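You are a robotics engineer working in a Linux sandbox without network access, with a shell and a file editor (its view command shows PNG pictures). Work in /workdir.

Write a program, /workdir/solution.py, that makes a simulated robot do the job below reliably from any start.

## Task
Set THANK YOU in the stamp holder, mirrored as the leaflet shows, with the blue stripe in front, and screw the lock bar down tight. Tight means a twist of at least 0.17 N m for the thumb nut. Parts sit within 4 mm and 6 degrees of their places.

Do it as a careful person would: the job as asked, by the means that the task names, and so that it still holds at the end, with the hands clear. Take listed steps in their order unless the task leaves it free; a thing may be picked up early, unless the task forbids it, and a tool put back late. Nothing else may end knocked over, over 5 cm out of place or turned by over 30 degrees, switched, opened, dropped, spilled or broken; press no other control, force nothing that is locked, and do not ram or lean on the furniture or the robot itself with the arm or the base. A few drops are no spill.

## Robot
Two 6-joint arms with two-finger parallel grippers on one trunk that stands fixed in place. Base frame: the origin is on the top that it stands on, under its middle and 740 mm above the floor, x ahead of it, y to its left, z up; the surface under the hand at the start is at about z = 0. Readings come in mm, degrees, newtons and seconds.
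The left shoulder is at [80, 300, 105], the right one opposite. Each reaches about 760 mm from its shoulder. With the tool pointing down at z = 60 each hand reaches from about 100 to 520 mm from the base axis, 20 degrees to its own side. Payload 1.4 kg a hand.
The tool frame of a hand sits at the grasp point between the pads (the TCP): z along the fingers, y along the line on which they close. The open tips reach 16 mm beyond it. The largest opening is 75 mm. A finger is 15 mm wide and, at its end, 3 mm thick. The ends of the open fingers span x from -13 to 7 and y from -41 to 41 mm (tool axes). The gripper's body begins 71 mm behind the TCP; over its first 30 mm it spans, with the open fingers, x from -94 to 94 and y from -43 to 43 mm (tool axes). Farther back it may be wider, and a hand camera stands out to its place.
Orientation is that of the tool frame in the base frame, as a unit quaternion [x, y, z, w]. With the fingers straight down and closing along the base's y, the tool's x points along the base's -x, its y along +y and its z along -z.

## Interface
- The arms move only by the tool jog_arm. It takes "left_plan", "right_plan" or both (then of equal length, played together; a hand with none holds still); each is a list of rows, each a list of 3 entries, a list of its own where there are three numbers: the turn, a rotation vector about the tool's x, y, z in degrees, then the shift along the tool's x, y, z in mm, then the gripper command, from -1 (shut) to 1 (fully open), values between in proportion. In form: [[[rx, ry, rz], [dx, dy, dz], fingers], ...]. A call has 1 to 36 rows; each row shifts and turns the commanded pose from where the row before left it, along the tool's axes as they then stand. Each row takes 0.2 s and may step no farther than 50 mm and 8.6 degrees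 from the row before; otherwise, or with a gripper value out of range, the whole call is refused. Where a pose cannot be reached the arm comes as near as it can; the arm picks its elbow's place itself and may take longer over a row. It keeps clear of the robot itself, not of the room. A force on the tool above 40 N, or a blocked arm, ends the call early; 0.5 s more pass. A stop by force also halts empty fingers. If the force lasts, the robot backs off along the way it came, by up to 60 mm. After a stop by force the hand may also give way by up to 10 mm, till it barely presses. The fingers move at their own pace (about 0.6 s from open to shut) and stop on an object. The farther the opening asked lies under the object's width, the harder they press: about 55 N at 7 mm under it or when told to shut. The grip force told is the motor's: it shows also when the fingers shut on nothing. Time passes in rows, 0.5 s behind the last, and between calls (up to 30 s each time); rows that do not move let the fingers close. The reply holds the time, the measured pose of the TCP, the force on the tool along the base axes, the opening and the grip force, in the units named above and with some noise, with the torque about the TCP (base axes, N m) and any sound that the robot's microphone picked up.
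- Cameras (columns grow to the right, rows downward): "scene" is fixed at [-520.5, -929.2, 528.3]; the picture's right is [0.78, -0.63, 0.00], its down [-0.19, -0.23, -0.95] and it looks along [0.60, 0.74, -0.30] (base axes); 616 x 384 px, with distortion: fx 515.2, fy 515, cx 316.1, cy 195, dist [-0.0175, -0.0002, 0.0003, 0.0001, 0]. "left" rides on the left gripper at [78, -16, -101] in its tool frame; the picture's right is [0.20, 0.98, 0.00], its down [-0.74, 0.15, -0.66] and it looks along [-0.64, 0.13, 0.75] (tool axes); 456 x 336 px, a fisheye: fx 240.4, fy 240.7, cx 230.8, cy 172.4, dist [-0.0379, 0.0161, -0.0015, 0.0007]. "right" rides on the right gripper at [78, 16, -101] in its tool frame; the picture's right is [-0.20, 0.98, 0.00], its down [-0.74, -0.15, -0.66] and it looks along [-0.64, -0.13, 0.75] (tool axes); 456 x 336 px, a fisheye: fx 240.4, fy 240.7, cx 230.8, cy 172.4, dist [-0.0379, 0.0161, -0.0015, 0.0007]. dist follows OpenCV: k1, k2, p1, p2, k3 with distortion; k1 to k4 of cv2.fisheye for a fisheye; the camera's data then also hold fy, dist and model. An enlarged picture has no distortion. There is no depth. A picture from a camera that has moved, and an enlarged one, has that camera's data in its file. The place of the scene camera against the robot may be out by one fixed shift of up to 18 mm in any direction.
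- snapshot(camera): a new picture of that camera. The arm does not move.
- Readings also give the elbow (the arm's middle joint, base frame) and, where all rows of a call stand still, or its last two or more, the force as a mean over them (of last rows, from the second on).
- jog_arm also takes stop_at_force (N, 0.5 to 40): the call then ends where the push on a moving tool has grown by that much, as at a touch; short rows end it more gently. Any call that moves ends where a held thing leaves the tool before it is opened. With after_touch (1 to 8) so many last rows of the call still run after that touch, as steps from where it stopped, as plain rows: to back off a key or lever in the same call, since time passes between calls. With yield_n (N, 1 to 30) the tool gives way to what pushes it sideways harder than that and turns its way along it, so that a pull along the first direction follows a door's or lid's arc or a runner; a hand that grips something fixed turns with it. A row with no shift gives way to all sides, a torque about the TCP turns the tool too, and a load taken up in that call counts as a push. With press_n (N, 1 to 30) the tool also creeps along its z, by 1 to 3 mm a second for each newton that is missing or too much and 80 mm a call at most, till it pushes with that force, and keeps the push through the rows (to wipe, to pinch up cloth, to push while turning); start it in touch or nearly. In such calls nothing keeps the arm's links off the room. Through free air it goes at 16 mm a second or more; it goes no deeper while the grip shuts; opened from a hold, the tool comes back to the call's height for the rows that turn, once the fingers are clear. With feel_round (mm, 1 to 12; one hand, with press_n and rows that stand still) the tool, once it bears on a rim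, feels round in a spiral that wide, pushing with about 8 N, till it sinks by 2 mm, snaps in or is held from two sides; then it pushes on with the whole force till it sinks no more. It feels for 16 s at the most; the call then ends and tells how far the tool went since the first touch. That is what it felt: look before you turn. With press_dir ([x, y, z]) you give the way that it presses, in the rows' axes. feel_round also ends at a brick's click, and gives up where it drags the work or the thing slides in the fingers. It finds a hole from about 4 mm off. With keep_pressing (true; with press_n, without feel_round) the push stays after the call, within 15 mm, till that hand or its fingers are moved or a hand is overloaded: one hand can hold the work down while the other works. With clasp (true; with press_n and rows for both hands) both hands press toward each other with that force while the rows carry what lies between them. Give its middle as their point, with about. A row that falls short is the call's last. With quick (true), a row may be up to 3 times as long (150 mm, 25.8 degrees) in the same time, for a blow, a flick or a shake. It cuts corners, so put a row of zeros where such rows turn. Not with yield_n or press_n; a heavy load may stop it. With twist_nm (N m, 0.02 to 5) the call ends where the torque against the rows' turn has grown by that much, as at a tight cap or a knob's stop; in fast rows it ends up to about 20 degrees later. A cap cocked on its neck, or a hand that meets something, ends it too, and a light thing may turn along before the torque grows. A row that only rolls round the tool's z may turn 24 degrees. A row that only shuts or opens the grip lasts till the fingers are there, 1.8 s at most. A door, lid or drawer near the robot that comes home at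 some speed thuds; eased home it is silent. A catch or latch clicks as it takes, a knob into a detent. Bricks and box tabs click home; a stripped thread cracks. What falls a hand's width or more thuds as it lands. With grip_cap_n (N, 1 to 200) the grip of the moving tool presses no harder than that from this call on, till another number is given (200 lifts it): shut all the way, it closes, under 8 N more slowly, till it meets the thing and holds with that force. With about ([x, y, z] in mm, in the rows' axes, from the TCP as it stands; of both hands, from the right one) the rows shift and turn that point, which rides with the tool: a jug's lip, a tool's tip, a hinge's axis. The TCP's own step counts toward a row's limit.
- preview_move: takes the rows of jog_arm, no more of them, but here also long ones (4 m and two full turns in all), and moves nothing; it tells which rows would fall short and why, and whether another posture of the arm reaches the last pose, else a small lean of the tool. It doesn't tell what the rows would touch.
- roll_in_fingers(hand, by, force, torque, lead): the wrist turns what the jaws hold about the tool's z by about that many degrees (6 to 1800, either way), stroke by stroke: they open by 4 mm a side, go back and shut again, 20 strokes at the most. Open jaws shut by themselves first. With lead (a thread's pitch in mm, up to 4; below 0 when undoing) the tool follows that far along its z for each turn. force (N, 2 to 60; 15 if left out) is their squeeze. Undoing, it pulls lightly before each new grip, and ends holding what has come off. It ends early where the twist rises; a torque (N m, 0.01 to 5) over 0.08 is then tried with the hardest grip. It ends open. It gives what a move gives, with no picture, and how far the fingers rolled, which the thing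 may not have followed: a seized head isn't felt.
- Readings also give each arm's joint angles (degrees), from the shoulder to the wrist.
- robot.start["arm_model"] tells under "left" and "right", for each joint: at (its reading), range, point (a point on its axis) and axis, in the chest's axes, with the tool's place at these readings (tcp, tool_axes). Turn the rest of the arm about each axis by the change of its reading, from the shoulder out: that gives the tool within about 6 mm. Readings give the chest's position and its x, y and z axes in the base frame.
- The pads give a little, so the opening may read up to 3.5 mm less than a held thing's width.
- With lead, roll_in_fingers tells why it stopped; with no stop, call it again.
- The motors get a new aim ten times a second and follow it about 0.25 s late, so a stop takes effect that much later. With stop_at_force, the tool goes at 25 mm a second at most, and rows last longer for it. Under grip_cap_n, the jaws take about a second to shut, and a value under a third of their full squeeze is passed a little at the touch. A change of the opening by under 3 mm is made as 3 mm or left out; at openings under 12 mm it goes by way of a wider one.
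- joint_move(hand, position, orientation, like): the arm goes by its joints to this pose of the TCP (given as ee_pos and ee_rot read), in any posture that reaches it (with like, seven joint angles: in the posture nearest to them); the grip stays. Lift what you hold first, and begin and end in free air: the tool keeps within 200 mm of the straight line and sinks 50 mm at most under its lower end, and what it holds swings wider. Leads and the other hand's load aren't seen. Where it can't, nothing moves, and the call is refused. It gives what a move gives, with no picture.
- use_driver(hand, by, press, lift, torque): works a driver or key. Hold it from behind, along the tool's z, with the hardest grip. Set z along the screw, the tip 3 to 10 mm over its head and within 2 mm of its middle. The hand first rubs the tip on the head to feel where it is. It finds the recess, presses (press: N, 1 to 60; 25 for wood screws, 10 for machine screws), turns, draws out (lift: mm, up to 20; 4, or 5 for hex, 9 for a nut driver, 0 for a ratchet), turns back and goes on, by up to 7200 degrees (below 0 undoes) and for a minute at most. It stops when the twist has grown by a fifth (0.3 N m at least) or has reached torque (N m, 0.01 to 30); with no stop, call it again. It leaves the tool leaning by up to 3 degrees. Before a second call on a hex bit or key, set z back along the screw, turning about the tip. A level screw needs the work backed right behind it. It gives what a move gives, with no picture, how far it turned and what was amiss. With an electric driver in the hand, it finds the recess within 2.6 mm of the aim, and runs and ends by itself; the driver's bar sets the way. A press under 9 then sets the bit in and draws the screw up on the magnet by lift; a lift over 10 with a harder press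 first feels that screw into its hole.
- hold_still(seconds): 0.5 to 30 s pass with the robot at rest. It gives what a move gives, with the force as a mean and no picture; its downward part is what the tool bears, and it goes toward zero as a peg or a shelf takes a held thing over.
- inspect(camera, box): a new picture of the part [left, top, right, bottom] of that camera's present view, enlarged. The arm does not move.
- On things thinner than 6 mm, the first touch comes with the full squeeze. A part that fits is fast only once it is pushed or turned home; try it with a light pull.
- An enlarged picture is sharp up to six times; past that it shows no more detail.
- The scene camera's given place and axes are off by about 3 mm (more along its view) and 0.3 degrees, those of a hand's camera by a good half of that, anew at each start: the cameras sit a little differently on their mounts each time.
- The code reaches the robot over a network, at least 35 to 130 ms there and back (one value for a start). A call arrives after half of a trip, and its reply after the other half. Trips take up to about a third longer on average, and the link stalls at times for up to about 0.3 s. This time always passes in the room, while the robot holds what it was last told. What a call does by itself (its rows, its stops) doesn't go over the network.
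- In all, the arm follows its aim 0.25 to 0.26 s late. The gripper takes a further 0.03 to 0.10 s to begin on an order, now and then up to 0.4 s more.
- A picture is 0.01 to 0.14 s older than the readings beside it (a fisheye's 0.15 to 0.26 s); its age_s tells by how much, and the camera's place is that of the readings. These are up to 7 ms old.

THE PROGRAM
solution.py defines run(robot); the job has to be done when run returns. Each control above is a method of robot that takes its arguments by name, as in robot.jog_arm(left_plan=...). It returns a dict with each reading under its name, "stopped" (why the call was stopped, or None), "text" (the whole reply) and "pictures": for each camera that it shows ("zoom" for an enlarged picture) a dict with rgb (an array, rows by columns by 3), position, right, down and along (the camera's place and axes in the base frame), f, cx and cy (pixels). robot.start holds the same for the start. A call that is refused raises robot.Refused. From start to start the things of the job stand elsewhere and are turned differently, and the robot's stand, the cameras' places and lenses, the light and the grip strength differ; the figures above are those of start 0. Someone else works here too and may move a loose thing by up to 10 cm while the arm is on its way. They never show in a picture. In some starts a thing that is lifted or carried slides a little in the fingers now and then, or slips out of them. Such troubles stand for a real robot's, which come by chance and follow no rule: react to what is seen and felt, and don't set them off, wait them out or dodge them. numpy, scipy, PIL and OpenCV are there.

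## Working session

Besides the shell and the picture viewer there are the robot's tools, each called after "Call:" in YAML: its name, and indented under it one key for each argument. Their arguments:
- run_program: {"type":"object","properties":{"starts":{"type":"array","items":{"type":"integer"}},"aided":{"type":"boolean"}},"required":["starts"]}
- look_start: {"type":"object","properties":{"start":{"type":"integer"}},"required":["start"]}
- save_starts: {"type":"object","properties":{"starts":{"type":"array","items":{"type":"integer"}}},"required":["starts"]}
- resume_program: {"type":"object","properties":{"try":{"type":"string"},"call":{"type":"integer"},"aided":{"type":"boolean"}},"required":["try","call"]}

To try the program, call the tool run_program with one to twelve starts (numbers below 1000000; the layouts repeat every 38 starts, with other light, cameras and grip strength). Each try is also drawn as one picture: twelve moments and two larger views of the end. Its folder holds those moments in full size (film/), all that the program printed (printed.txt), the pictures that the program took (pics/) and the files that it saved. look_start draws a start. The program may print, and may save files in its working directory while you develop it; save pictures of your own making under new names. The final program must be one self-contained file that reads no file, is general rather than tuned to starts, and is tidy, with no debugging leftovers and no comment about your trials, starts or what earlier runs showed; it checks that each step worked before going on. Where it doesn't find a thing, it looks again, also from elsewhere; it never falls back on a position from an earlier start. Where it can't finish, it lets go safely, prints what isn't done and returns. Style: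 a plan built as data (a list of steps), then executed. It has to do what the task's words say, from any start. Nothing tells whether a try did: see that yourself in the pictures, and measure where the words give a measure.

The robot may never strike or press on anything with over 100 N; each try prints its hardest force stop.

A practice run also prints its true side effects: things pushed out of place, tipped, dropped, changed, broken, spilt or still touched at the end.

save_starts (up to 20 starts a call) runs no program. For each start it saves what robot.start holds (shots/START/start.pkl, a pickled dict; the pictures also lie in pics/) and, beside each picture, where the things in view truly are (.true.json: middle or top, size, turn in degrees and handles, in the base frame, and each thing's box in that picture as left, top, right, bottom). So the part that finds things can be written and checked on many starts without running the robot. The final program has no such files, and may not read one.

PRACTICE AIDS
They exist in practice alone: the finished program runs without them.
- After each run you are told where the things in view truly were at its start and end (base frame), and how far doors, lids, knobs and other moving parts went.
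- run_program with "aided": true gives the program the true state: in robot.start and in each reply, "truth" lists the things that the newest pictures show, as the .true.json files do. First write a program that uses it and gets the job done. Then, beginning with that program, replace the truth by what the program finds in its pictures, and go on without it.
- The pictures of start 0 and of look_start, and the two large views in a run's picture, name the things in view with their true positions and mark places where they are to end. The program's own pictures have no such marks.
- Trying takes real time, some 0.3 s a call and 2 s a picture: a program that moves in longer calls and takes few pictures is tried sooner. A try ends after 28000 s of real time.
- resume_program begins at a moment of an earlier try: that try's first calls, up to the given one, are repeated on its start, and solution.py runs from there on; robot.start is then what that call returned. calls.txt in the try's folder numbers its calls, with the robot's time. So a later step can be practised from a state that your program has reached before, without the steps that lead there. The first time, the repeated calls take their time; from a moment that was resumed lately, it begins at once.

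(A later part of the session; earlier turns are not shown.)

```bash
cd /workdir; wc -l dev/parts/*.py; cat solution.py
```

```text
  173 dev/parts/10_geometry.py
  236 dev/parts/20_view.py
  167 dev/parts/30_shapes.py
  152 dev/parts/40_find.py
   85 dev/parts/50_calibration.py
  244 dev/parts/60_arm.py
  101 dev/parts/70_table.py
  159 dev/parts/75_plan.py
  165 dev/parts/80_look.py
  483 dev/parts/85_job.py
   51 dev/parts/90_run.py
 2016 total
import sys; sys.path.insert(0,'/workdir/dev')
import prog, tracer, x_body
run=tracer.traced(prog,x_body.script)
```

```bash
cd /workdir; cat dev/parts/10_geometry.py dev/parts/20_view.py
```

```text
"""Set THANK YOU in the stamp holder and screw the lock bar down.

Lengths are in mm and angles in degrees; a pose is a 4 x 4 matrix.
"""
import contextlib
import functools
import itertools
import re
from dataclasses import dataclass

import cv2
import numpy as np
from scipy import ndimage
from scipy.linalg import block_diag
from scipy.spatial.transform import Rotation


class Trouble(Exception):
    """A step did not work."""


# ---------------------------------------------------------------- geometry

def rot_x(angle):
    c, s = np.cos(np.radians(angle)), np.sin(np.radians(angle))
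    return np.array([[1, 0, 0], [0, c, -s], [0, s, c]])


def rot_y(angle):
    c, s = np.cos(np.radians(angle)), np.sin(np.radians(angle))
    return np.array([[c, 0, s], [0, 1, 0], [-s, 0, c]])


def rot_z(angle):
    c, s = np.cos(np.radians(angle)), np.sin(np.radians(angle))
    return np.array([[c, -s, 0], [s, c, 0], [0, 0, 1]])


def pose(rotation=None, position=(0, 0, 0)):
    result = np.eye(4)
    if rotation is not None:
        result[:3, :3] = rotation
    result[:3, 3] = position
    return result


def shift(x=0.0, y=0.0, z=0.0):
    return pose(None, (x, y, z))


def flat(x, y, yaw, z=0.0):
    return pose(rot_z(yaw), (x, y, z))


def inv(a):
    return pose(a[:3, :3].T, -a[:3, :3].T @ a[:3, 3])


def apply(a, points):
    return np.asarray(points, float) @ a[:3, :3].T + a[:3, 3]


def from_vector(v):
    """Pose from a rotation vector followed by a shift."""
    return pose(cv2.Rodrigues(np.radians(np.array(v[:3], float)))[0], v[3:6])


def to_vector(a):
    return np.r_[np.degrees(Rotation.from_matrix(a[:3, :3]).as_rotvec()), a[:3, 3]]


def blend(a, b, share):
    turn = to_vector(inv(a) @ b)[:3] * share
    return pose(a[:3, :3] @ from_vector(np.r_[turn, 0, 0, 0])[:3, :3], a[:3, 3] + share * (b[:3, 3] - a[:3, 3]))


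def yaw_of(a):
    return np.degrees(np.arctan2(a[1, 0] - a[0, 1], a[0, 0] + a[1, 1]))


def tilt_of(a):
    return np.degrees(np.arccos(np.clip(a[2, 2], -1, 1)))


def wrap(angle, period=360.0):
    return (angle + period / 2) % period - period / 2


def norm(v, axis=None):
    return np.linalg.norm(v, axis=axis)


def apart(a, b):
    """Distance of two poses along the table."""
    return norm(a[:2, 3] - b[:2, 3])


def corners(low, high):
    return np.array(list(itertools.product(*zip(low, high))), float)


def jacobian(function, x, step=1e-3):
    value = function(x)
    return value, np.array([(function(x + step * unit) - value) / step for unit in np.eye(len(x))]).T


# -------------------------------------------------------------- kinematics

SIDES = {"left": 1, "right": -1}
UPPER_ARM, FOREARM, FOREARM_BEND, WRIST = 264.0, 252.24, 13.76, 74.0
TOOL = np.array([44.0, 0.0, 166.4])
SHOULDER = np.array([20.0, 0.0, 105.0])
JOINT_LOW = np.array([-148, -88, 2, -88, 2, -118.0])
JOINT_HIGH = np.array([173, 118, 175, 88, 178, 118.0])


def arm_foot(side):
    return np.array([60.0, 300.0 * side, 0.0])


def forward(side, q):
    swing, pitch = rot_z(-side * q[0]), rot_y(q[1] + q[2] + q[3])
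    wrist = (SHOULDER + UPPER_ARM * rot_y(q[1])[:, 2] + FOREARM * rot_y(q[1] + q[2] - FOREARM_BEND)[:, 2]
             + WRIST * pitch[:, 2])
    rotation = swing @ pitch @ rot_x(-side * (q[4] - 90)) @ rot_z(-side * q[5])
    return pose(rotation, arm_foot(side) + swing @ wrist + rotation @ TOOL)


def inverse(side, tool):
    """Joint angles for a tool pose, or None beyond the arm's length."""
    wrist = tool[:3, 3] - tool[:3, :3] @ TOOL - arm_foot(side)
    swing = np.degrees(np.arctan2(wrist[1], wrist[0]))
    m = rot_z(-swing) @ tool[:3, :3]
    sideways = -np.degrees(np.arcsin(np.clip(m[1, 2], -1, 1)))
    pitch = np.degrees(np.arctan2(m[0, 2], m[2, 2])) % 360
    roll = np.degrees(np.arctan2(m[1, 0], m[1, 1]))
    x, _, z = rot_z(-swing) @ wrist - SHOULDER - WRIST * rot_y(pitch)[:, 2]
    cosine = (x * x + z * z - UPPER_ARM ** 2 - FOREARM ** 2) / (2 * UPPER_ARM * FOREARM)
    if abs(cosine) > 1:
        return None
    bend = np.arccos(cosine)
    shoulder = np.degrees(np.arctan2(x, z) - np.arctan2(FOREARM * np.sin(bend), UPPER_ARM + FOREARM * cosine))
    elbow = np.degrees(bend) + FOREARM_BEND
    return np.array([-side * swing, shoulder, elbow, pitch - shoulder - elbow, 90 - side * sideways, -side * roll])


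def joint_room(q):
    """How far the joint nearest to its end is from it."""
    return -99.0 if q is None else min((q - JOINT_LOW).min(), (JOINT_HIGH - q).min())


# Balls (middle and radius) round the left hand and its camera, in the tool's axes.
HAND_BALLS = np.array([(0, 0, -1, 17), (0, 0, -34, 29), (-41, 0, -84, 53), (-68, 0, -74, 51), (-6, 31, -79, 26),
                       (-6, -31, -79, 26), (87, -19, -117, 26), (74, -17, -101, 27)])


def gap_to_robot(side, q):
    """About how far a hand is from the camera pole and from the base and the upper part of its own arm."""
    tool, foot, swing = forward(side, q), arm_foot(side), rot_z(-side * q[0])
    shoulder = foot + swing @ SHOULDER
    elbow = shoulder + UPPER_ARM * swing @ rot_y(q[1])[:, 2]
    wrist = elbow + FOREARM * swing @ rot_y(q[1] + q[2] - FOREARM_BEND)[:, 2]
    balls = np.vstack([apply(tool, HAND_BALLS[:, :3] * (1, side, 1)), wrist])
    starts = np.array([(0, 0, 0), (19, 0, 60), foot, foot - (0, 72, 0), shoulder])
    rods = np.array([(0, 0, 23), (-173, 0, 400), (0, 0, 101), (0, 144, 0), elbow - shoulder])
    offsets = balls[:, None] - starts
    along = np.clip((offsets * rods).sum(2) / (rods * rods).sum(1), 0, 1)
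    return (norm(offsets - along[..., None] * rods, 2) - (44, 7, 43, 48, 32) - np.r_[HAND_BALLS[:, 3], 69][:, None]).min()


def tool_down(x, y, z, yaw, lean=0.0):
    """Fingers down, the camera looking along yaw; lean tips the fingers that way."""
    return pose(rot_z(yaw) @ rot_y(180 - lean), (x, y, z))
# ---------------------------------------------------------------- pictures

# A finger along the tool's z: where, its edges in x, and its thickness.
FINGER = [(16, -7, 6, 3), (-10, -19, 8, 8), (-30, -29, 10, 15), (-50, -45, 13, 24), (-72, -94, 18, 34)]
PALM = corners((-94, -47, -100), (16, 47, -68))


def camera_pose(picture):
    axes = np.array([picture["right"], picture["down"], picture["along"]]).T
    return pose(Rotation.from_matrix(axes).as_matrix(), picture["position"])


def project(picture, points):
    """Pixels of points given in the camera's axes."""
    centre = picture["cx"], picture["cy"]
    if picture.get("model") != "fisheye":
        return points[..., :2] / np.maximum(points[..., 2:], 1e-3) * picture["f"] + centre
    radius = np.maximum(norm(points[..., :2], -1), 1e-9)
    angle = np.arctan2(radius, points[..., 2])
    angle = angle * (1 + sum(k * angle ** (2 * i + 2) for i, k in enumerate(picture["dist"])))
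    return points[..., :2] * (angle / radius)[..., None] * (picture["f"], picture["fy"]) + centre


def sample(image, pixels, smooth=cv2.INTER_LINEAR):
    grid = pixels.reshape(-1, pixels.shape[-2], 2).astype(np.float32)
    values = cv2.remap(image, grid, None, smooth, borderMode=cv2.BORDER_REPLICATE)
    return values.reshape(pixels.shape[:-1] + image.shape[2:])


class View:
    """A picture of a hand's camera; camera() gives the best known pose that it was taken from."""

    def __init__(self, picture, camera, tool, width):
        self.picture, self.camera, self.tool, self.width = picture, camera, tool, width
        self.f = picture["f"]
        self.size = np.array(picture["rgb"].shape[1::-1])
        self.rgb = cv2.GaussianBlur(picture["rgb"].astype(np.float32), (0, 0), 0.7) + 8
        self.grain = 2.5 * np.median(abs(np.log(self.rgb[2:, :, 1] / self.rgb[:-2, :, 1])))
        self.hand = self.hand_mask(2.5, 2.5)

    def pixels(self, points):
        return project(self.picture, points)

    def fill(self, mask, points):
        """Mark the outline of a convex body given in the camera's axes."""
        outline = np.clip(self.pixels(points), -5000, 5000).round().astype(np.int32)
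        cv2.fillConvexPoly(mask, cv2.convexHull(outline), 1)

    def blank(self):
        return np.zeros(self.size[::-1], np.uint8)

    def hand_mask(self, margin, inward):
        mask = self.blank()
        for side, sections in itertools.product((-1, 1), zip(FINGER, FINGER[1:])):
            self.fill(mask, apply(self.tool, [[x, side * (self.width / 2 + y), z + margin]
                                              for z, back, front, thick in sections
                                              for x in (back - margin, front + margin)
                                              for y in (-inward, thick + margin)]))
        self.fill(mask, apply(self.tool, PALM))
        return mask

    def shows(self, pixels):
        index = np.clip(pixels.round().astype(int), 0, self.size - 1)
        return (pixels > 2).all(-1) & (pixels < self.size - 3).all(-1) & (self.hand[index[..., 1], index[..., 0]] == 0)


class Plan:
    """A square of a level plane as one view shows it, redrawn from straight above."""

    def __init__(self, view, centre, half, z, step):
        self.view, self.z, self.step, self.origin = view, z, step, np.array(centre[:2]) - half
        ticks = np.arange(0, 2 * half, step)
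        x, y = np.meshgrid(self.origin[0] + ticks, self.origin[1] + ticks)
        self.points = np.dstack([x, y, np.full_like(x, z)])
        pixels = view.pixels(apply(inv(view.camera()), self.points))
        self.seen = view.shows(pixels)
        self.log = np.log(sample(view.rgb, pixels))
        self.red, self.green, self.blue = np.moveaxis(self.log, -1, 0)
        self.warmth = self.red - self.blue

    def level(self, image, share=50):
        return np.percentile(image[self.seen], share) if self.seen.any() else 0.0

    def disc(self, radius):
        return cv2.getStructuringElement(cv2.MORPH_ELLIPSE, (2 * round(radius / self.step) + 1,) * 2)

    def blobs(self, mask, least, most):
        """The points of each connected part of a mask whose area lies between these bounds."""
        count, labels, stats, _ = cv2.connectedComponentsWithStats((mask & self.seen).astype(np.uint8))
        return [self.points[labels == k][:, :2] for k in range(1, count)
                if least < stats[k, cv2.CC_STAT_AREA] * self.step ** 2 < most]


def strip_of(points):
    """Pose, length and width of the narrowest rectangle round level points."""
    (x, y), (a, b), angle = cv2.minAreaRect(points.astype(np.float32))
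    return flat(x, y, angle if a > b else angle + 90), max(a, b), min(a, b)


# ------------------------------------------------- fitting shapes to edges

# How the logarithms of red, green and blue change across an edge, going outward; the last entry
# is 1 where the change may have either sign.
PLATE, BLUE, RIM = (2.3, .3, -1.7, 0), (.5, .1, -.5, 0), (.33, .34, .33, 0)
WOOD, BRASS, INK, FOLD = (-1, 0, 1, 0), (-.5, 0, .5, 0), (0, .5, 0, 0), (.33, .34, .33, 1)


def edge_points(points, along, outward, look):
    """One row for each point of an edge: place, direction, outward direction and look."""
    return np.hstack([points] + [np.broadcast_to(part, (len(points), np.shape(part)[-1])) for part in (along, outward, look)])


def straight_edge(a, b, outward, look, step, trim=1.2):
    a, b = np.array(a, float), np.array(b, float)
    length = norm(b - a)
    along = (b - a) / length
    return edge_points(a + np.linspace(trim, length - trim, max(3, int(length / step)))[:, None] * along, along, outward, look)


def box_edges(low, high, eye, outline, fold, steps, chamfer=0.0):
    """The edges of a box that can be seen from eye; its top edges may have a chamfer."""
    ends, edges = np.array([low, high], float), []
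    for axis, first, second in itertools.product(range(3), (0, 1), (0, 1)):
        i, j = (axis + 1) % 3, (axis + 2) % 3
        a, faces = ends[0].copy(), np.eye(3)[[i, j]] * [[2 * first - 1], [2 * second - 1]]
        a[[i, j]] = ends[first, i], ends[second, j]
        run, step = (ends[1] - ends[0]) * np.eye(3)[axis], steps[axis]
        facing = faces @ (eye - a) / norm(eye - a)
        lines = a - faces * (chamfer if faces[:, 2].max() > 0 else 0)
        if facing.min() <= 0 < facing.max():
            a = lines[abs(facing).argmax()]
            edges.append(straight_edge(a, a + run, faces.sum(0), outline, step))
        elif facing.min() > 0.15 and fold:
            edges += [straight_edge(b, b + run, faces.sum(0), fold, 2 * step) for b in lines]
    return edges


def round_edge(centre, radius, outward, look, count):
    angles = np.linspace(0, 2 * np.pi, count, endpoint=False)
    radial = np.c_[np.cos(angles), np.sin(angles), np.zeros(count)]
    return edge_points(centre + radius * radial, np.cross((0, 0, 1), radial), outward * radial, look)


def hidden(points, eye, boxes):
    """Which points have one of the boxes (pose, low corner, high corner) between them and the eye."""
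    result = np.zeros(len(points), bool)
    for place, low, high in boxes:
        start = apply(inv(place), points)
        ray = apply(inv(place), eye) - start + 1e-9
        a, b = (low - start) / ray, (high - start) / ray
        result |= np.maximum(np.minimum(a, b).max(1), 0) < np.minimum(np.maximum(a, b).min(1), 1)
    return result


def search_edges(view, place, edges, reach):
    """Look across each edge point.

    Gives how far off the likeliest edges lie and how clear they are, how a turn and shift of the
    shape would move the point across, and whether it is in view. Offsets count in pixels at the
    depth of the shape's origin.
    """
    local = apply(place, edges[:, :3])
    depth = np.maximum(local[:, 2:], 10)
    stride = np.clip(place[2, 3] / depth, .7, 2.5)
    pixels = view.pixels(local)
    along, outward = (view.pixels(local + .1 * edges[:, k:k + 3] @ place[:3, :3].T) - pixels for k in (3, 6))
    along /= norm(along, 1)[:, None] + 1e-9
    normal = along[:, ::-1] * (1, -1)
    normal *= np.sign((outward * normal).sum(1) + 1e-12)[:, None]
    offsets = np.arange(-2 * reach - 3, 2 * reach + 4) / 2
    grid = pixels[:, None] + offsets[:, None] * (stride * normal)[:, None]
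    profile = sum(sample(view.rgb, grid + k * along[:, None], cv2.INTER_CUBIC) for k in (-2, 0, 2)) / 3
    level = ndimage.uniform_filter1d(profile, 25, axis=1, mode="nearest")[:, 2:-2]
    response = np.einsum("nkc,nc->nk", (profile[:, 4:] - profile[:, :-4]) / level, edges[:, 9:12])
    response = np.where(edges[:, 12:] > 0, abs(response), response)
    free = view.shows(grid[:, 2:-2])
    in_view = free[:, free.shape[1] // 2] & (local[:, 2] > 10)
    before, middle, after = response[:, :-2], response[:, 1:-1], response[:, 2:]
    peaks = np.where((middle >= before) & (middle > after) & free[:, :-2] & free[:, 2:], middle, 0)
    offsets = offsets[3:-3] + np.clip((before - after) / np.minimum(before - 2 * middle + after, -1e-9) / 4, -.5, .5)
    best = np.arange(len(edges))[:, None], np.argsort(-peaks)[:, :4]
    strength = np.maximum(peaks[best] - view.grain, 0) * in_view[:, None]
    slope = np.c_[normal, -(normal * local[:, :2]).sum(1, keepdims=True) / depth] * view.f / depth / stride @ place[:3, :3]
    return offsets[best], strength / (strength + .06), np.c_[np.radians(np.cross(edges[:, :3], slope)), slope], in_view


@dataclass
class Sight:
    """A shape as one view shows it."""
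    pose: np.ndarray        # in the camera's axes
    cov: np.ndarray         # of a turn and a shift in the shape's own axes
    score: float            # how well its edges in view were found, from 0 to 1
    shown: float            # share of its edges that are in view
    surprise: float = 0.0


def fit_once(view, shape, start, guess, reach, prior, covers, random):
    place = start
    scale = view.f / max(guess[2, 3], 50)
    slack = max(.8, shape.rough * scale)
    for pixels, count in zip(np.geomspace(max(reach * scale, 3 * slack), 3 * slack, 4), (64, 32, 12, 1)):
        edges = shape.edges(inv(place)[:3, 3])
        total = len(edges)
        edges = edges[~hidden(apply(place, edges[:, :3]), np.zeros(3), covers)]
        if len(edges) < 10:
            return Sight(guess, np.eye(6), 0.0, 0.0)
        offsets, clarity, slope, in_view = search_edges(view, place, edges, round(pixels))
        squares = (slope[:, :, None] * slope[:, None]).reshape(-1, 36)
        drift = to_vector(inv(guess) @ place)
        tries = random.multivariate_normal(np.zeros(6), np.linalg.inv(
            (in_view @ squares).reshape(6, 6) * 24 / (in_view.sum() + 1) / pixels ** 2 + prior), count)
        tries[0] = 0
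        for width in np.geomspace(max(pixels / 5, slack), max(pixels / 15, slack), 6):
            miss = offsets - (tries @ slope.T)[..., None]
            match = clarity * np.exp(-.5 * (miss / width) ** 2)
            miss, match = np.take_along_axis(miss, match.argmax(2)[..., None], 2)[..., 0], match.max(2)
            info = (match @ squares).reshape(-1, 6, 6) / width ** 2
            pull = (match * miss) @ slope / width ** 2 - (drift + tries) @ prior
            tries += np.linalg.solve(info + prior, pull[..., None])[..., 0]
        best = (match.sum(1) - ((drift + tries) ** 2 @ prior).sum(1)).argmax()
        place = place @ from_vector(tries[best])
    ray = np.r_[0, 0, 0, inv(place)[:3, 3] * shape.depth_error]
    cov = (np.linalg.inv(info[best] / 2 + np.eye(6) * 1e-6) + np.outer(ray, ray)
           + np.diag(np.r_[shape.turn_error, .14, .14, .14] ** 2))
    return Sight(place, cov, match[best].sum() / max(in_view.sum(), 10), in_view.sum() / total)


def fit_shape(view, shape, guess, reach, spread, covers=(), starts=1):
    """Fit a shape, guessed in the camera's axes and up to reach mm off; covers are boxes that may hide it."""
    random = np.random.default_rng(0)
    prior = np.diag(1 / np.array(spread, float) ** 2)
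    best = fit_once(view, shape, guess, guess, reach, prior, covers, random)
    for k in range(1, starts):
        start = (guess if k % 2 else best.pose) @ from_vector(random.normal(size=6) * spread / 2)
        best = max(best, fit_once(view, shape, start, guess, reach, prior, covers, random), key=lambda s: s.score * s.shown)
    return best
```

```bash
cd /workdir; cat dev/parts/30_shapes.py dev/parts/40_find.py
```

```text
# ------------------------------------------------------- the things' shapes

# The holder's origin is on the table under the middle of its rib; x runs along the rib, and the
# blue stripe lies toward -y.
FLOOR, RIB_TOP, WALL_TOP = 12.0, 17.85, 22.65
POCKET_END, POCKET_INNER, POCKET_OUTER = 51.1, 9.0, 34.07
LAST_LANE = 38.7     # a block passes the end wall safely with its middle no farther out
STUD_X, STUD_TOP = 70.0, 42.0
SWEPT_RADIUS = 113.0  # the holder needs this much room to turn
FRONT_YAW = -90.0     # the turn at which its stripe is toward the robot
THREAD_TOP, PITCH = 36.0, 1.0   # a nut drops onto its stud till its foot is this high


def box(low, high, place=np.eye(4), inset=0.0):
    return place, np.minimum(low, high) + inset, np.maximum(low, high) - inset


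class Holder:
    rough, depth_error, turn_error = .2, .001, (.1, .1, .1)
    low, high = (-90, -51.8, 2), (90, 44.85, FLOOR)
    stripe_middle = -46.5
    parts = ([box(low, high, inset=.25), box((-82.7, -POCKET_INNER, 0), (82.7, POCKET_INNER, RIB_TOP), inset=.25)]
             + [box((-57, s * POCKET_OUTER, 0), (57, s * 39.8, WALL_TOP), inset=.25) for s in (-1, 1)]
             + [box((t * POCKET_END, s * POCKET_INNER, 0), (t * 57, s * 39.8, WALL_TOP), inset=.25)
                for s in (-1, 1) for t in (-1, 1)]
             + [box((s * STUD_X - 5, -5, 0), (s * STUD_X + 5, 5, STUD_TOP)) for s in (-1, 1)])

    def __init__(self):
        step, (x, front, back, z) = 4, (40.05, -50.45, -42.6, 12.7)
        end, inner, outer, top = POCKET_END, POCKET_INNER, POCKET_OUTER, WALL_TOP
        lines = [((-x, front, z), (x, front, z), (0, -1, 0), BLUE), ((-x, back, z), (x, back, z), (0, 1, 0), BLUE)]
        for s in (-1, 1):
            lines += [((s * x, front, z), (s * x, back, z), (s, 0, 0), BLUE),
                      ((-end, s * outer, top), (end, s * outer, top), (0, s, 0), RIM),
                      ((-57, s * 39.8, top), (57, s * 39.8, top), (0, -s, 0), FOLD),
                      ((-82.7, s * inner, RIB_TOP), (82.7, s * inner, RIB_TOP), (0, -s, 0), RIM),
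                      ((s * 82.7, -inner, RIB_TOP), (s * 82.7, inner, RIB_TOP), (-s, 0, 0), FOLD)]
            for t in (-1, 1):
                lines += [((t * end, s * inner, top), (t * end, s * outer, top), (t, 0, 0), RIM),
                          ((t * 57, s * inner, top), (t * 57, s * 39.8, top), (-t, 0, 0), FOLD)]
        self.lines = np.vstack([straight_edge(*line, step) for line in lines])

    def edges(self, eye):
        edges = np.vstack(box_edges(self.low, self.high, eye, PLATE, FOLD, (4, 4, 4)) + [self.lines])
        return edges[~hidden(edges[:, :3], eye, self.parts)]


class Stud:
    """The part of a stud that stands out of the lock bar; its origin is the middle of its tip."""
    rough, depth_error, turn_error = .15, .05, (100, 100, 100)
    low, high = (-3, -3, -11), (3, 3, 0)
    radius, tip_radius, chamfer = 2.95, 2.05, 1.2

    def edges(self, eye):
        toward = eye * (1, 1, 0) / norm(eye[:2])
        shoulder = round_edge((0, 0, -self.chamfer), self.radius, 1, FOLD, 36)
        flanks = [straight_edge(self.radius * side + (0, 0, self.low[2]), self.radius * side, side, FOLD, .5)
                  for side in np.outer((-1, 1), np.cross((0, 0, 1), toward))]
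        return np.vstack(flanks + [shoulder[abs(shoulder[:, 6:9] @ toward + .3) < .35],
                                   round_edge((0, 0, 0), self.tip_radius, 1, FOLD, 24)])


HOLDER, STUD = Holder(), Stud()

# The middle lines of each letter's strokes, as seen on its block from above.
RING = [(5.6 * np.cos(t), 7.1 * np.sin(t)) for t in np.linspace(0, 2 * np.pi, 25)]
BOWL = [(5.5 * np.cos(t), -1.8 - 5.4 * np.sin(t)) for t in np.linspace(0, np.pi, 13)]
STROKES = {
    "T": [[(-7, 7), (7, 7)], [(0, 7), (0, -8.5)]],
    "H": [[(-5.5, -8.5), (-5.5, 8.5)], [(5.5, -8.5), (5.5, 8.5)], [(-5.5, 0), (5.5, 0)]],
    "A": [[(-6.1, -8.1), (0, 8.1), (6.1, -8.1)], [(-4, -3.2), (4, -3.2)]],
    "N": [[(-5.7, -8.5), (-5.7, 8.5)], [(5.7, -8.5), (5.7, 8.5)], [(-5.3, -7.7), (5.3, 7.7)]],
    "K": [[(5.7, -8.5), (5.7, 8.5)], [(-6.1, 7.7), (4.8, -1.9)], [(-6.1, -7.7), (1.2, 1.2)]],
    "Y": [[(0, -8.5), (0, -.7)], [(-6.2, 7.6), (0, -.7), (6.2, 7.6)]],
    "O": [RING + RING[1:2]],
    "U": [[(5.5, 8.5)] + BOWL + [(-5.5, 8.5)]],
    "V": [[(-6.1, 8.1), (0, -8.1), (6.1, 8.1)]],
    "E": [[(5.7, -8.5), (5.7, 8.5)], [(-7, 7), (5.7, 7)], [(-4.5, 0), (5.7, 0)], [(-7, -7), (5.7, -7)]],
    "L": [[(5.7, -8.5), (5.7, 8.5)], [(-7, -7), (5.7, -7)]],
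}
STROKE_WIDTH = 3.0
SPARE_LETTERS = ("V", "E", "L")


def glyph_outlines(name):
    """Polygons that together cover a glyph."""
    if name == "heart":
        t = np.linspace(0, 2 * np.pi, 60)
        y = 13 * np.cos(t) - 5 * np.cos(2 * t) - 2 * np.cos(3 * t) - np.cos(4 * t)
        return [np.c_[7.8 * np.sin(t) ** 3, .495 * y + 1.2]]
    outlines = []
    for line in map(np.array, STROKES[name]):
        across = np.diff(line, axis=0)[:, ::-1] * (1.0, -1.0)
        across *= STROKE_WIDTH / 2 / norm(across, 1)[:, None]
        outlines += [np.array([a + n, b + n, b - n, a - n]) for a, b, n in zip(line, line[1:], across)]
        outlines += [np.array([p + m, p + n, p - m, p - n]) for p, m, n in zip(line[1:], across, across[1:])]
    return outlines


class Block:
    """A wooden block with a raised glyph, upright toward +y; its origin is the middle of its foot."""
    rough, depth_error, turn_error = .2, .005, (.5, .5, .5)
    low, high = (-10, -12, 0), (10, 12, 30)
    relief = 33.0
    grips, grip_height, lean = (0, 90, 180, 270), 23, 10
    raster, half = 10, 16

    def __init__(self, name):
        self.name = name
        self.turns = 2 if name in ("H", "N", "O") else 1
        self.mask = np.zeros((2 * self.half * self.raster + 1,) * 2, np.uint8)
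        for outline in glyph_outlines(name):
            cv2.fillPoly(self.mask, [((outline + self.half) * self.raster).round().astype(np.int32)], 1)
        rim = np.vstack([c[::10, 0] for c in cv2.findContours(self.mask, cv2.RETR_LIST, cv2.CHAIN_APPROX_NONE)[0]])
        slope = np.dstack(np.gradient(cv2.GaussianBlur(self.mask.astype(np.float32), (0, 0), 5))[::-1])[rim[:, 1], rim[:, 0]]
        straight = norm(slope, 1) > .92 * np.median(norm(slope, 1))
        self.rim = rim[straight] / self.raster - self.half
        self.outward = -slope[straight] / norm(slope[straight], 1)[:, None]

    def inked(self, points):
        index = np.clip(((points + self.half) * self.raster).round().astype(int), 0, len(self.mask) - 1)
        return self.mask[index[..., 1], index[..., 0]] > 0

    def edges(self, eye):
        edges = box_edges(self.low, self.high, eye, WOOD, FOLD, (1.2, 1.2, 1.2), .5)
        if eye[2] > self.relief + 5:
            facing = ((eye[:2] - self.rim) * self.outward).sum(1) > 0
            z = np.where(facing, self.high[2], self.relief)
            run = (eye[:2] - self.rim) / (eye[2] - z)[:, None]
            heights = np.linspace(self.high[2], self.relief, 6)[:, None] - z
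            clear = ~self.inked(self.rim + .5 * self.outward + heights[..., None] * run).any(0)
            outward = np.c_[self.outward, np.zeros(len(z))]
            edges.append(edge_points(np.c_[self.rim, z], np.cross((0, 0, 1), outward), outward, INK)[clear])
        return np.vstack(edges)


class Bar:
    """The lock bar, with its length along x."""
    name, turns = "bar", 2
    rough, depth_error, turn_error = .2, .012, (2.5, 1, .2)
    low, high = (-82.2, -8.75, 0), (82.2, 8.75, 12)
    hole = 3.75
    grips, grip_height, lean = (0,), 12, 5

    def edges(self, eye):
        return np.vstack(box_edges(self.low, self.high, eye, INK, None, (5, .8, 1.5), .7)
                         + [round_edge((s * STUD_X, 0, self.high[2]), self.hole, 1, INK, 32) for s in (-1, 1)])


class Nut:
    """A knurled thumb nut."""
    name, turns = "nut", 12
    rough, depth_error, turn_error = .4, .01, (2, 2, 1000)
    low, high = (-12.5, -12.5, 0), (12.5, 12.5, 13)
    radius, hole, boss = 12.2, 3.2, 3.6
    grips, grip_height, lean = (0,), 11.5, 0

    def edges(self, eye):
        top = round_edge((0, 0, self.high[2]), self.radius, 1, BRASS, 48)
        foot = round_edge((0, 0, self.boss), self.radius, 1, BRASS, 48)
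        facing = ((eye - top[:, :3]) * top[:, 6:9]).sum(1) > 0
        top[facing, 9:] = FOLD
        return np.vstack([top, foot[facing], round_edge((0, 0, self.high[2]), self.hole, 1, FOLD, 20)])


BLOCKS = {name: Block(name) for name in list(STROKES) + ["heart"]}
BAR, NUT = Bar(), Nut()
# ---------------------------------------------------------- finding things

GLYPH_TURNS = np.arange(0, 360, 10)


def peaks_of(plan, image, least, spacing):
    """Rows and columns of an image's peaks, the highest first."""
    found = np.argwhere((image > least) & (image == cv2.dilate(image, plan.disc(spacing))) & plan.seen)
    return sorted(map(tuple, found), key=lambda index: -image[index])


def holder_guesses(view, centre, half):
    """Where the holder would stand, for each blue stripe in view."""
    plan = Plan(view, centre, half, FLOOR, 1.0)
    bluer, cooler = plan.blue - plan.green, -plan.warmth
    mask = (bluer > plan.level(bluer) + .22) & (cooler > plan.level(cooler) + .5)
    guesses = []
    for points in plan.blobs(mask, 200, 1300):
        place, length, width = strip_of(points)
        if 55 < length < 105 and width < 16:
            guesses += [place @ flat(0, 0, turn) @ shift(y=-HOLDER.stripe_middle) for turn in (0, 180)]
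    return guesses


def bar_guesses(view, centre, half):
    """Where dark strips of the bar's size lie."""
    plan = Plan(view, centre, half, BAR.high[2] / 2, 1.5)
    dark = cv2.morphologyEx(plan.red, cv2.MORPH_BLACKHAT, np.ones((25, 25), np.uint8))
    guesses = []
    for least in (.5, .8):
        mask = cv2.morphologyEx((dark > least).astype(np.uint8), cv2.MORPH_OPEN, plan.disc(5)) > 0
        for place, length, width in map(strip_of, plan.blobs(mask, 1800, 6500)):
            if 148 < length < 190 and width < 38 and all(apart(place, other) > 15 for other in guesses):
                guesses.append(place)
    return guesses


def nut_guesses(view, centre, half):
    """Where plain brass discs with a dark hole lie."""
    plan = Plan(view, centre, half, NUT.high[2], 1.0)
    yellow = plan.green - plan.blue
    brass = cv2.morphologyEx(yellow - plan.level(yellow), cv2.MORPH_CLOSE, plan.disc(5))
    dark = cv2.morphologyEx(plan.red, cv2.MORPH_BLACKHAT, plan.disc(5))
    hole = cv2.GaussianBlur(dark, (0, 0), 1.5)
    rim = plan.disc(10) - np.pad(plan.disc(5), 5)
    hole -= 4 * cv2.filter2D(dark, -1, rim / rim.sum())
    hole *= cv2.erode(brass, plan.disc(8)) > .2
    return [flat(*plan.points[index][:2], 0) for index in peaks_of(plan, hole, .12, 10)[:6]]


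@functools.lru_cache(12)
def glyph_patterns(smear):
    """The top of every block at every turn, a millimetre to the pixel; smear is the relief's shift in the view."""
    grid = np.dstack(np.meshgrid(*[np.arange(-15.25, 15.5, .5)] * 2))
    rotations = np.array([rot_z(turn)[:2, :2] for turn in GLYPH_TURNS])[:, None]

    def coarse(mask):
        return mask.reshape(-1, 31, 2, 31, 2).mean((2, 4), dtype=np.float32).reshape(-1, 31 * 31)

    faces = coarse((abs(grid @ rotations) < (9.5, 11.5)).all(-1))
    layers = [(grid - share * np.array(smear)) @ rotations for share in (0, .5, 1)]
    patterns = np.array([coarse(~np.any([block.inked(layer) for layer in layers], 0)) for block in BLOCKS.values()])
    patterns -= (patterns * faces).sum(-1, keepdims=True) / faces.sum(-1, keepdims=True)
    return faces, patterns * faces / np.sqrt((patterns ** 2 * faces).sum(-1, keepdims=True))


def guess_block(view, point):
    """The standing block whose top fits best near a point: its shape, its place and how well it fits."""
    plan = Plan(view, point, 20.5, Block.high[2], .5)
    eye = view.camera()[:3, 3]
    faces, patterns = glyph_patterns(tuple(np.round((point - eye[:2]) * 3 / (eye[2] - plan.z))))
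    patch = cv2.resize(plan.green - plan.green.mean(), (41, 41), interpolation=cv2.INTER_AREA)
    windows = np.lib.stride_tricks.sliding_window_view(patch, (31, 31)).reshape(121, -1).T
    contrast = np.sqrt(np.maximum(faces @ windows ** 2 - (faces @ windows) ** 2 / faces.sum(1, keepdims=True), 1))
    match = patterns @ windows / contrast
    kind, turn, offset = np.unravel_index(match.argmax(), match.shape)
    place = flat(*(point + np.array(divmod(offset, 11))[::-1] - 5.25), GLYPH_TURNS[turn])
    return list(BLOCKS.values())[kind], place, match.max()


def block_guesses(view, centre, half):
    """Shape and place for each glyph on wood."""
    plan = Plan(view, centre, half, Block.high[2] + 1.5, 1.0)
    ink = cv2.morphologyEx(plan.green, cv2.MORPH_BLACKHAT, np.ones((19, 19), np.uint8))
    wood = cv2.blur((plan.warmth > plan.level(plan.warmth) + .2).astype(np.float32), (27, 27))
    ink = cv2.GaussianBlur(np.minimum(ink, .8) * plan.seen, (0, 0), 5) * (wood > .2)
    guesses = [guess_block(view, plan.points[index][:2]) for index in peaks_of(plan, ink, .14, 9)[:25]]
    return [(shape, place) for shape, place, match in guesses if match > .7]


def read_glyph(view, place):
    """Which block has this pose in the camera's axes: how alike it looks, its shape and its turn against the pose."""
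    grid = np.dstack(np.meshgrid(np.arange(-9, 9.1, .5), np.arange(-11, 11.1, .5), Block.high[2]))
    pixels, eye = view.pixels(apply(place, grid)), inv(place)[:3, 3]
    free = view.shows(pixels)
    if free.mean() < .8:
        return 0.0, None, 0
    red, green, blue = np.moveaxis(sample(view.rgb, pixels), -1, 0)
    woody = np.log(green / blue) + .25 * np.log(green)
    run = (eye[:2] - grid[..., :2]) / (eye[2] - Block.high[2])
    readings = []
    for block, turn in itertools.product(BLOCKS.values(), (0, 180)):
        ink = np.any([block.inked((grid[..., :2] + h * run) @ rot_z(turn)[:2, :2]) for h in range(4)], 0)
        pattern = cv2.GaussianBlur((~ink).astype(np.float32), (0, 0), 1.6)
        is_red = np.median((red / green)[ink]) > 1.5 * np.median((red / green)[~ink])
        if is_red == (block.name == "heart"):
            readings.append((np.corrcoef(pattern[free], woody[free])[0, 1], block, turn))
    return max(readings, key=lambda reading: reading[0], default=(0.0, None, 0))


def small_things_in(view, centre, half):
    """Shape and sight of each block and nut that stands in this square of the table."""
    to_camera, found = inv(view.camera()), []
    for shape, place in block_guesses(view, centre, half):
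        sight = fit_shape(view, shape, to_camera @ place, 4, (2, 2, 5, 3, 3, 3))
        likeness, read, turn = read_glyph(view, sight.pose)
        if likeness > .7 and (read is not shape or turn):
            shape, sight = read, fit_shape(view, read, sight.pose @ flat(0, 0, turn), 2, (2, 2, 3, 2, 2, 2))
        if likeness > .7 and sight.score > .4:
            found.append((shape, sight))
    sights = [fit_shape(view, NUT, to_camera @ place, 4, (2, 2, 5, 3, 3, 3)) for place in nut_guesses(view, centre, half)]
    return found + [(NUT, sight) for sight in sights if sight.score > .45 and sight.shown > .6]


def bare_table(view):
    """The pixels that show nothing but the table."""
    log = np.log(view.rgb)
    light = cv2.GaussianBlur(log.mean(2), (0, 0), .8)
    smooth = (np.hypot(*np.gradient(light)) < .018) & (view.hand == 0) & (light > 3.3)
    tint = cv2.GaussianBlur(log[..., ::2] - log[..., 1:2], (0, 0), 1.5)
    usual = smooth & (light > np.percentile(light[smooth], 35))
    tint -= np.median(tint[usual], 0)
    plain = smooth & (abs(tint.sum(2)) < .1) & (abs(np.diff(tint)[..., 0]) < .25) & (light > np.median(light[usual]) - .75)
    plain = cv2.morphologyEx(plain.astype(np.uint8), cv2.MORPH_OPEN, np.ones((5, 5), np.uint8))
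    _, labels, stats, _ = cv2.connectedComponentsWithStats(plain, connectivity=4)
    return (plain > 0) & (stats[labels, cv2.CC_STAT_AREA] > 2000)


def spots_in(view, reach):
    """Middles of the small patches of wood or brass colour, the nearest to the camera first."""
    below = view.camera()[:2, 3]
    plan = Plan(view, below, reach, 15, 2.0)
    warm = cv2.morphologyEx(cv2.blur(plan.warmth, (3, 3)), cv2.MORPH_TOPHAT, np.ones((25, 25), np.uint8)) > .2
    spots = [points.mean(0) for points in plan.blobs(warm, 200, 5000)]
    return sorted((spot for spot in spots if norm(spot - below) < reach), key=lambda spot: norm(spot - below))


def standing(camera, shape, sight, z=0.0):
    """Where a sighted shape stands if its foot is level and at this height."""
    eye, top = camera[:3, 3], apply(camera @ sight.pose, (0, 0, shape.high[2]))
    x, y, _ = eye + (top - eye) * (z + shape.high[2] - eye[2]) / (top[2] - eye[2])
    return flat(x, y, yaw_of(camera @ sight.pose), z)
```

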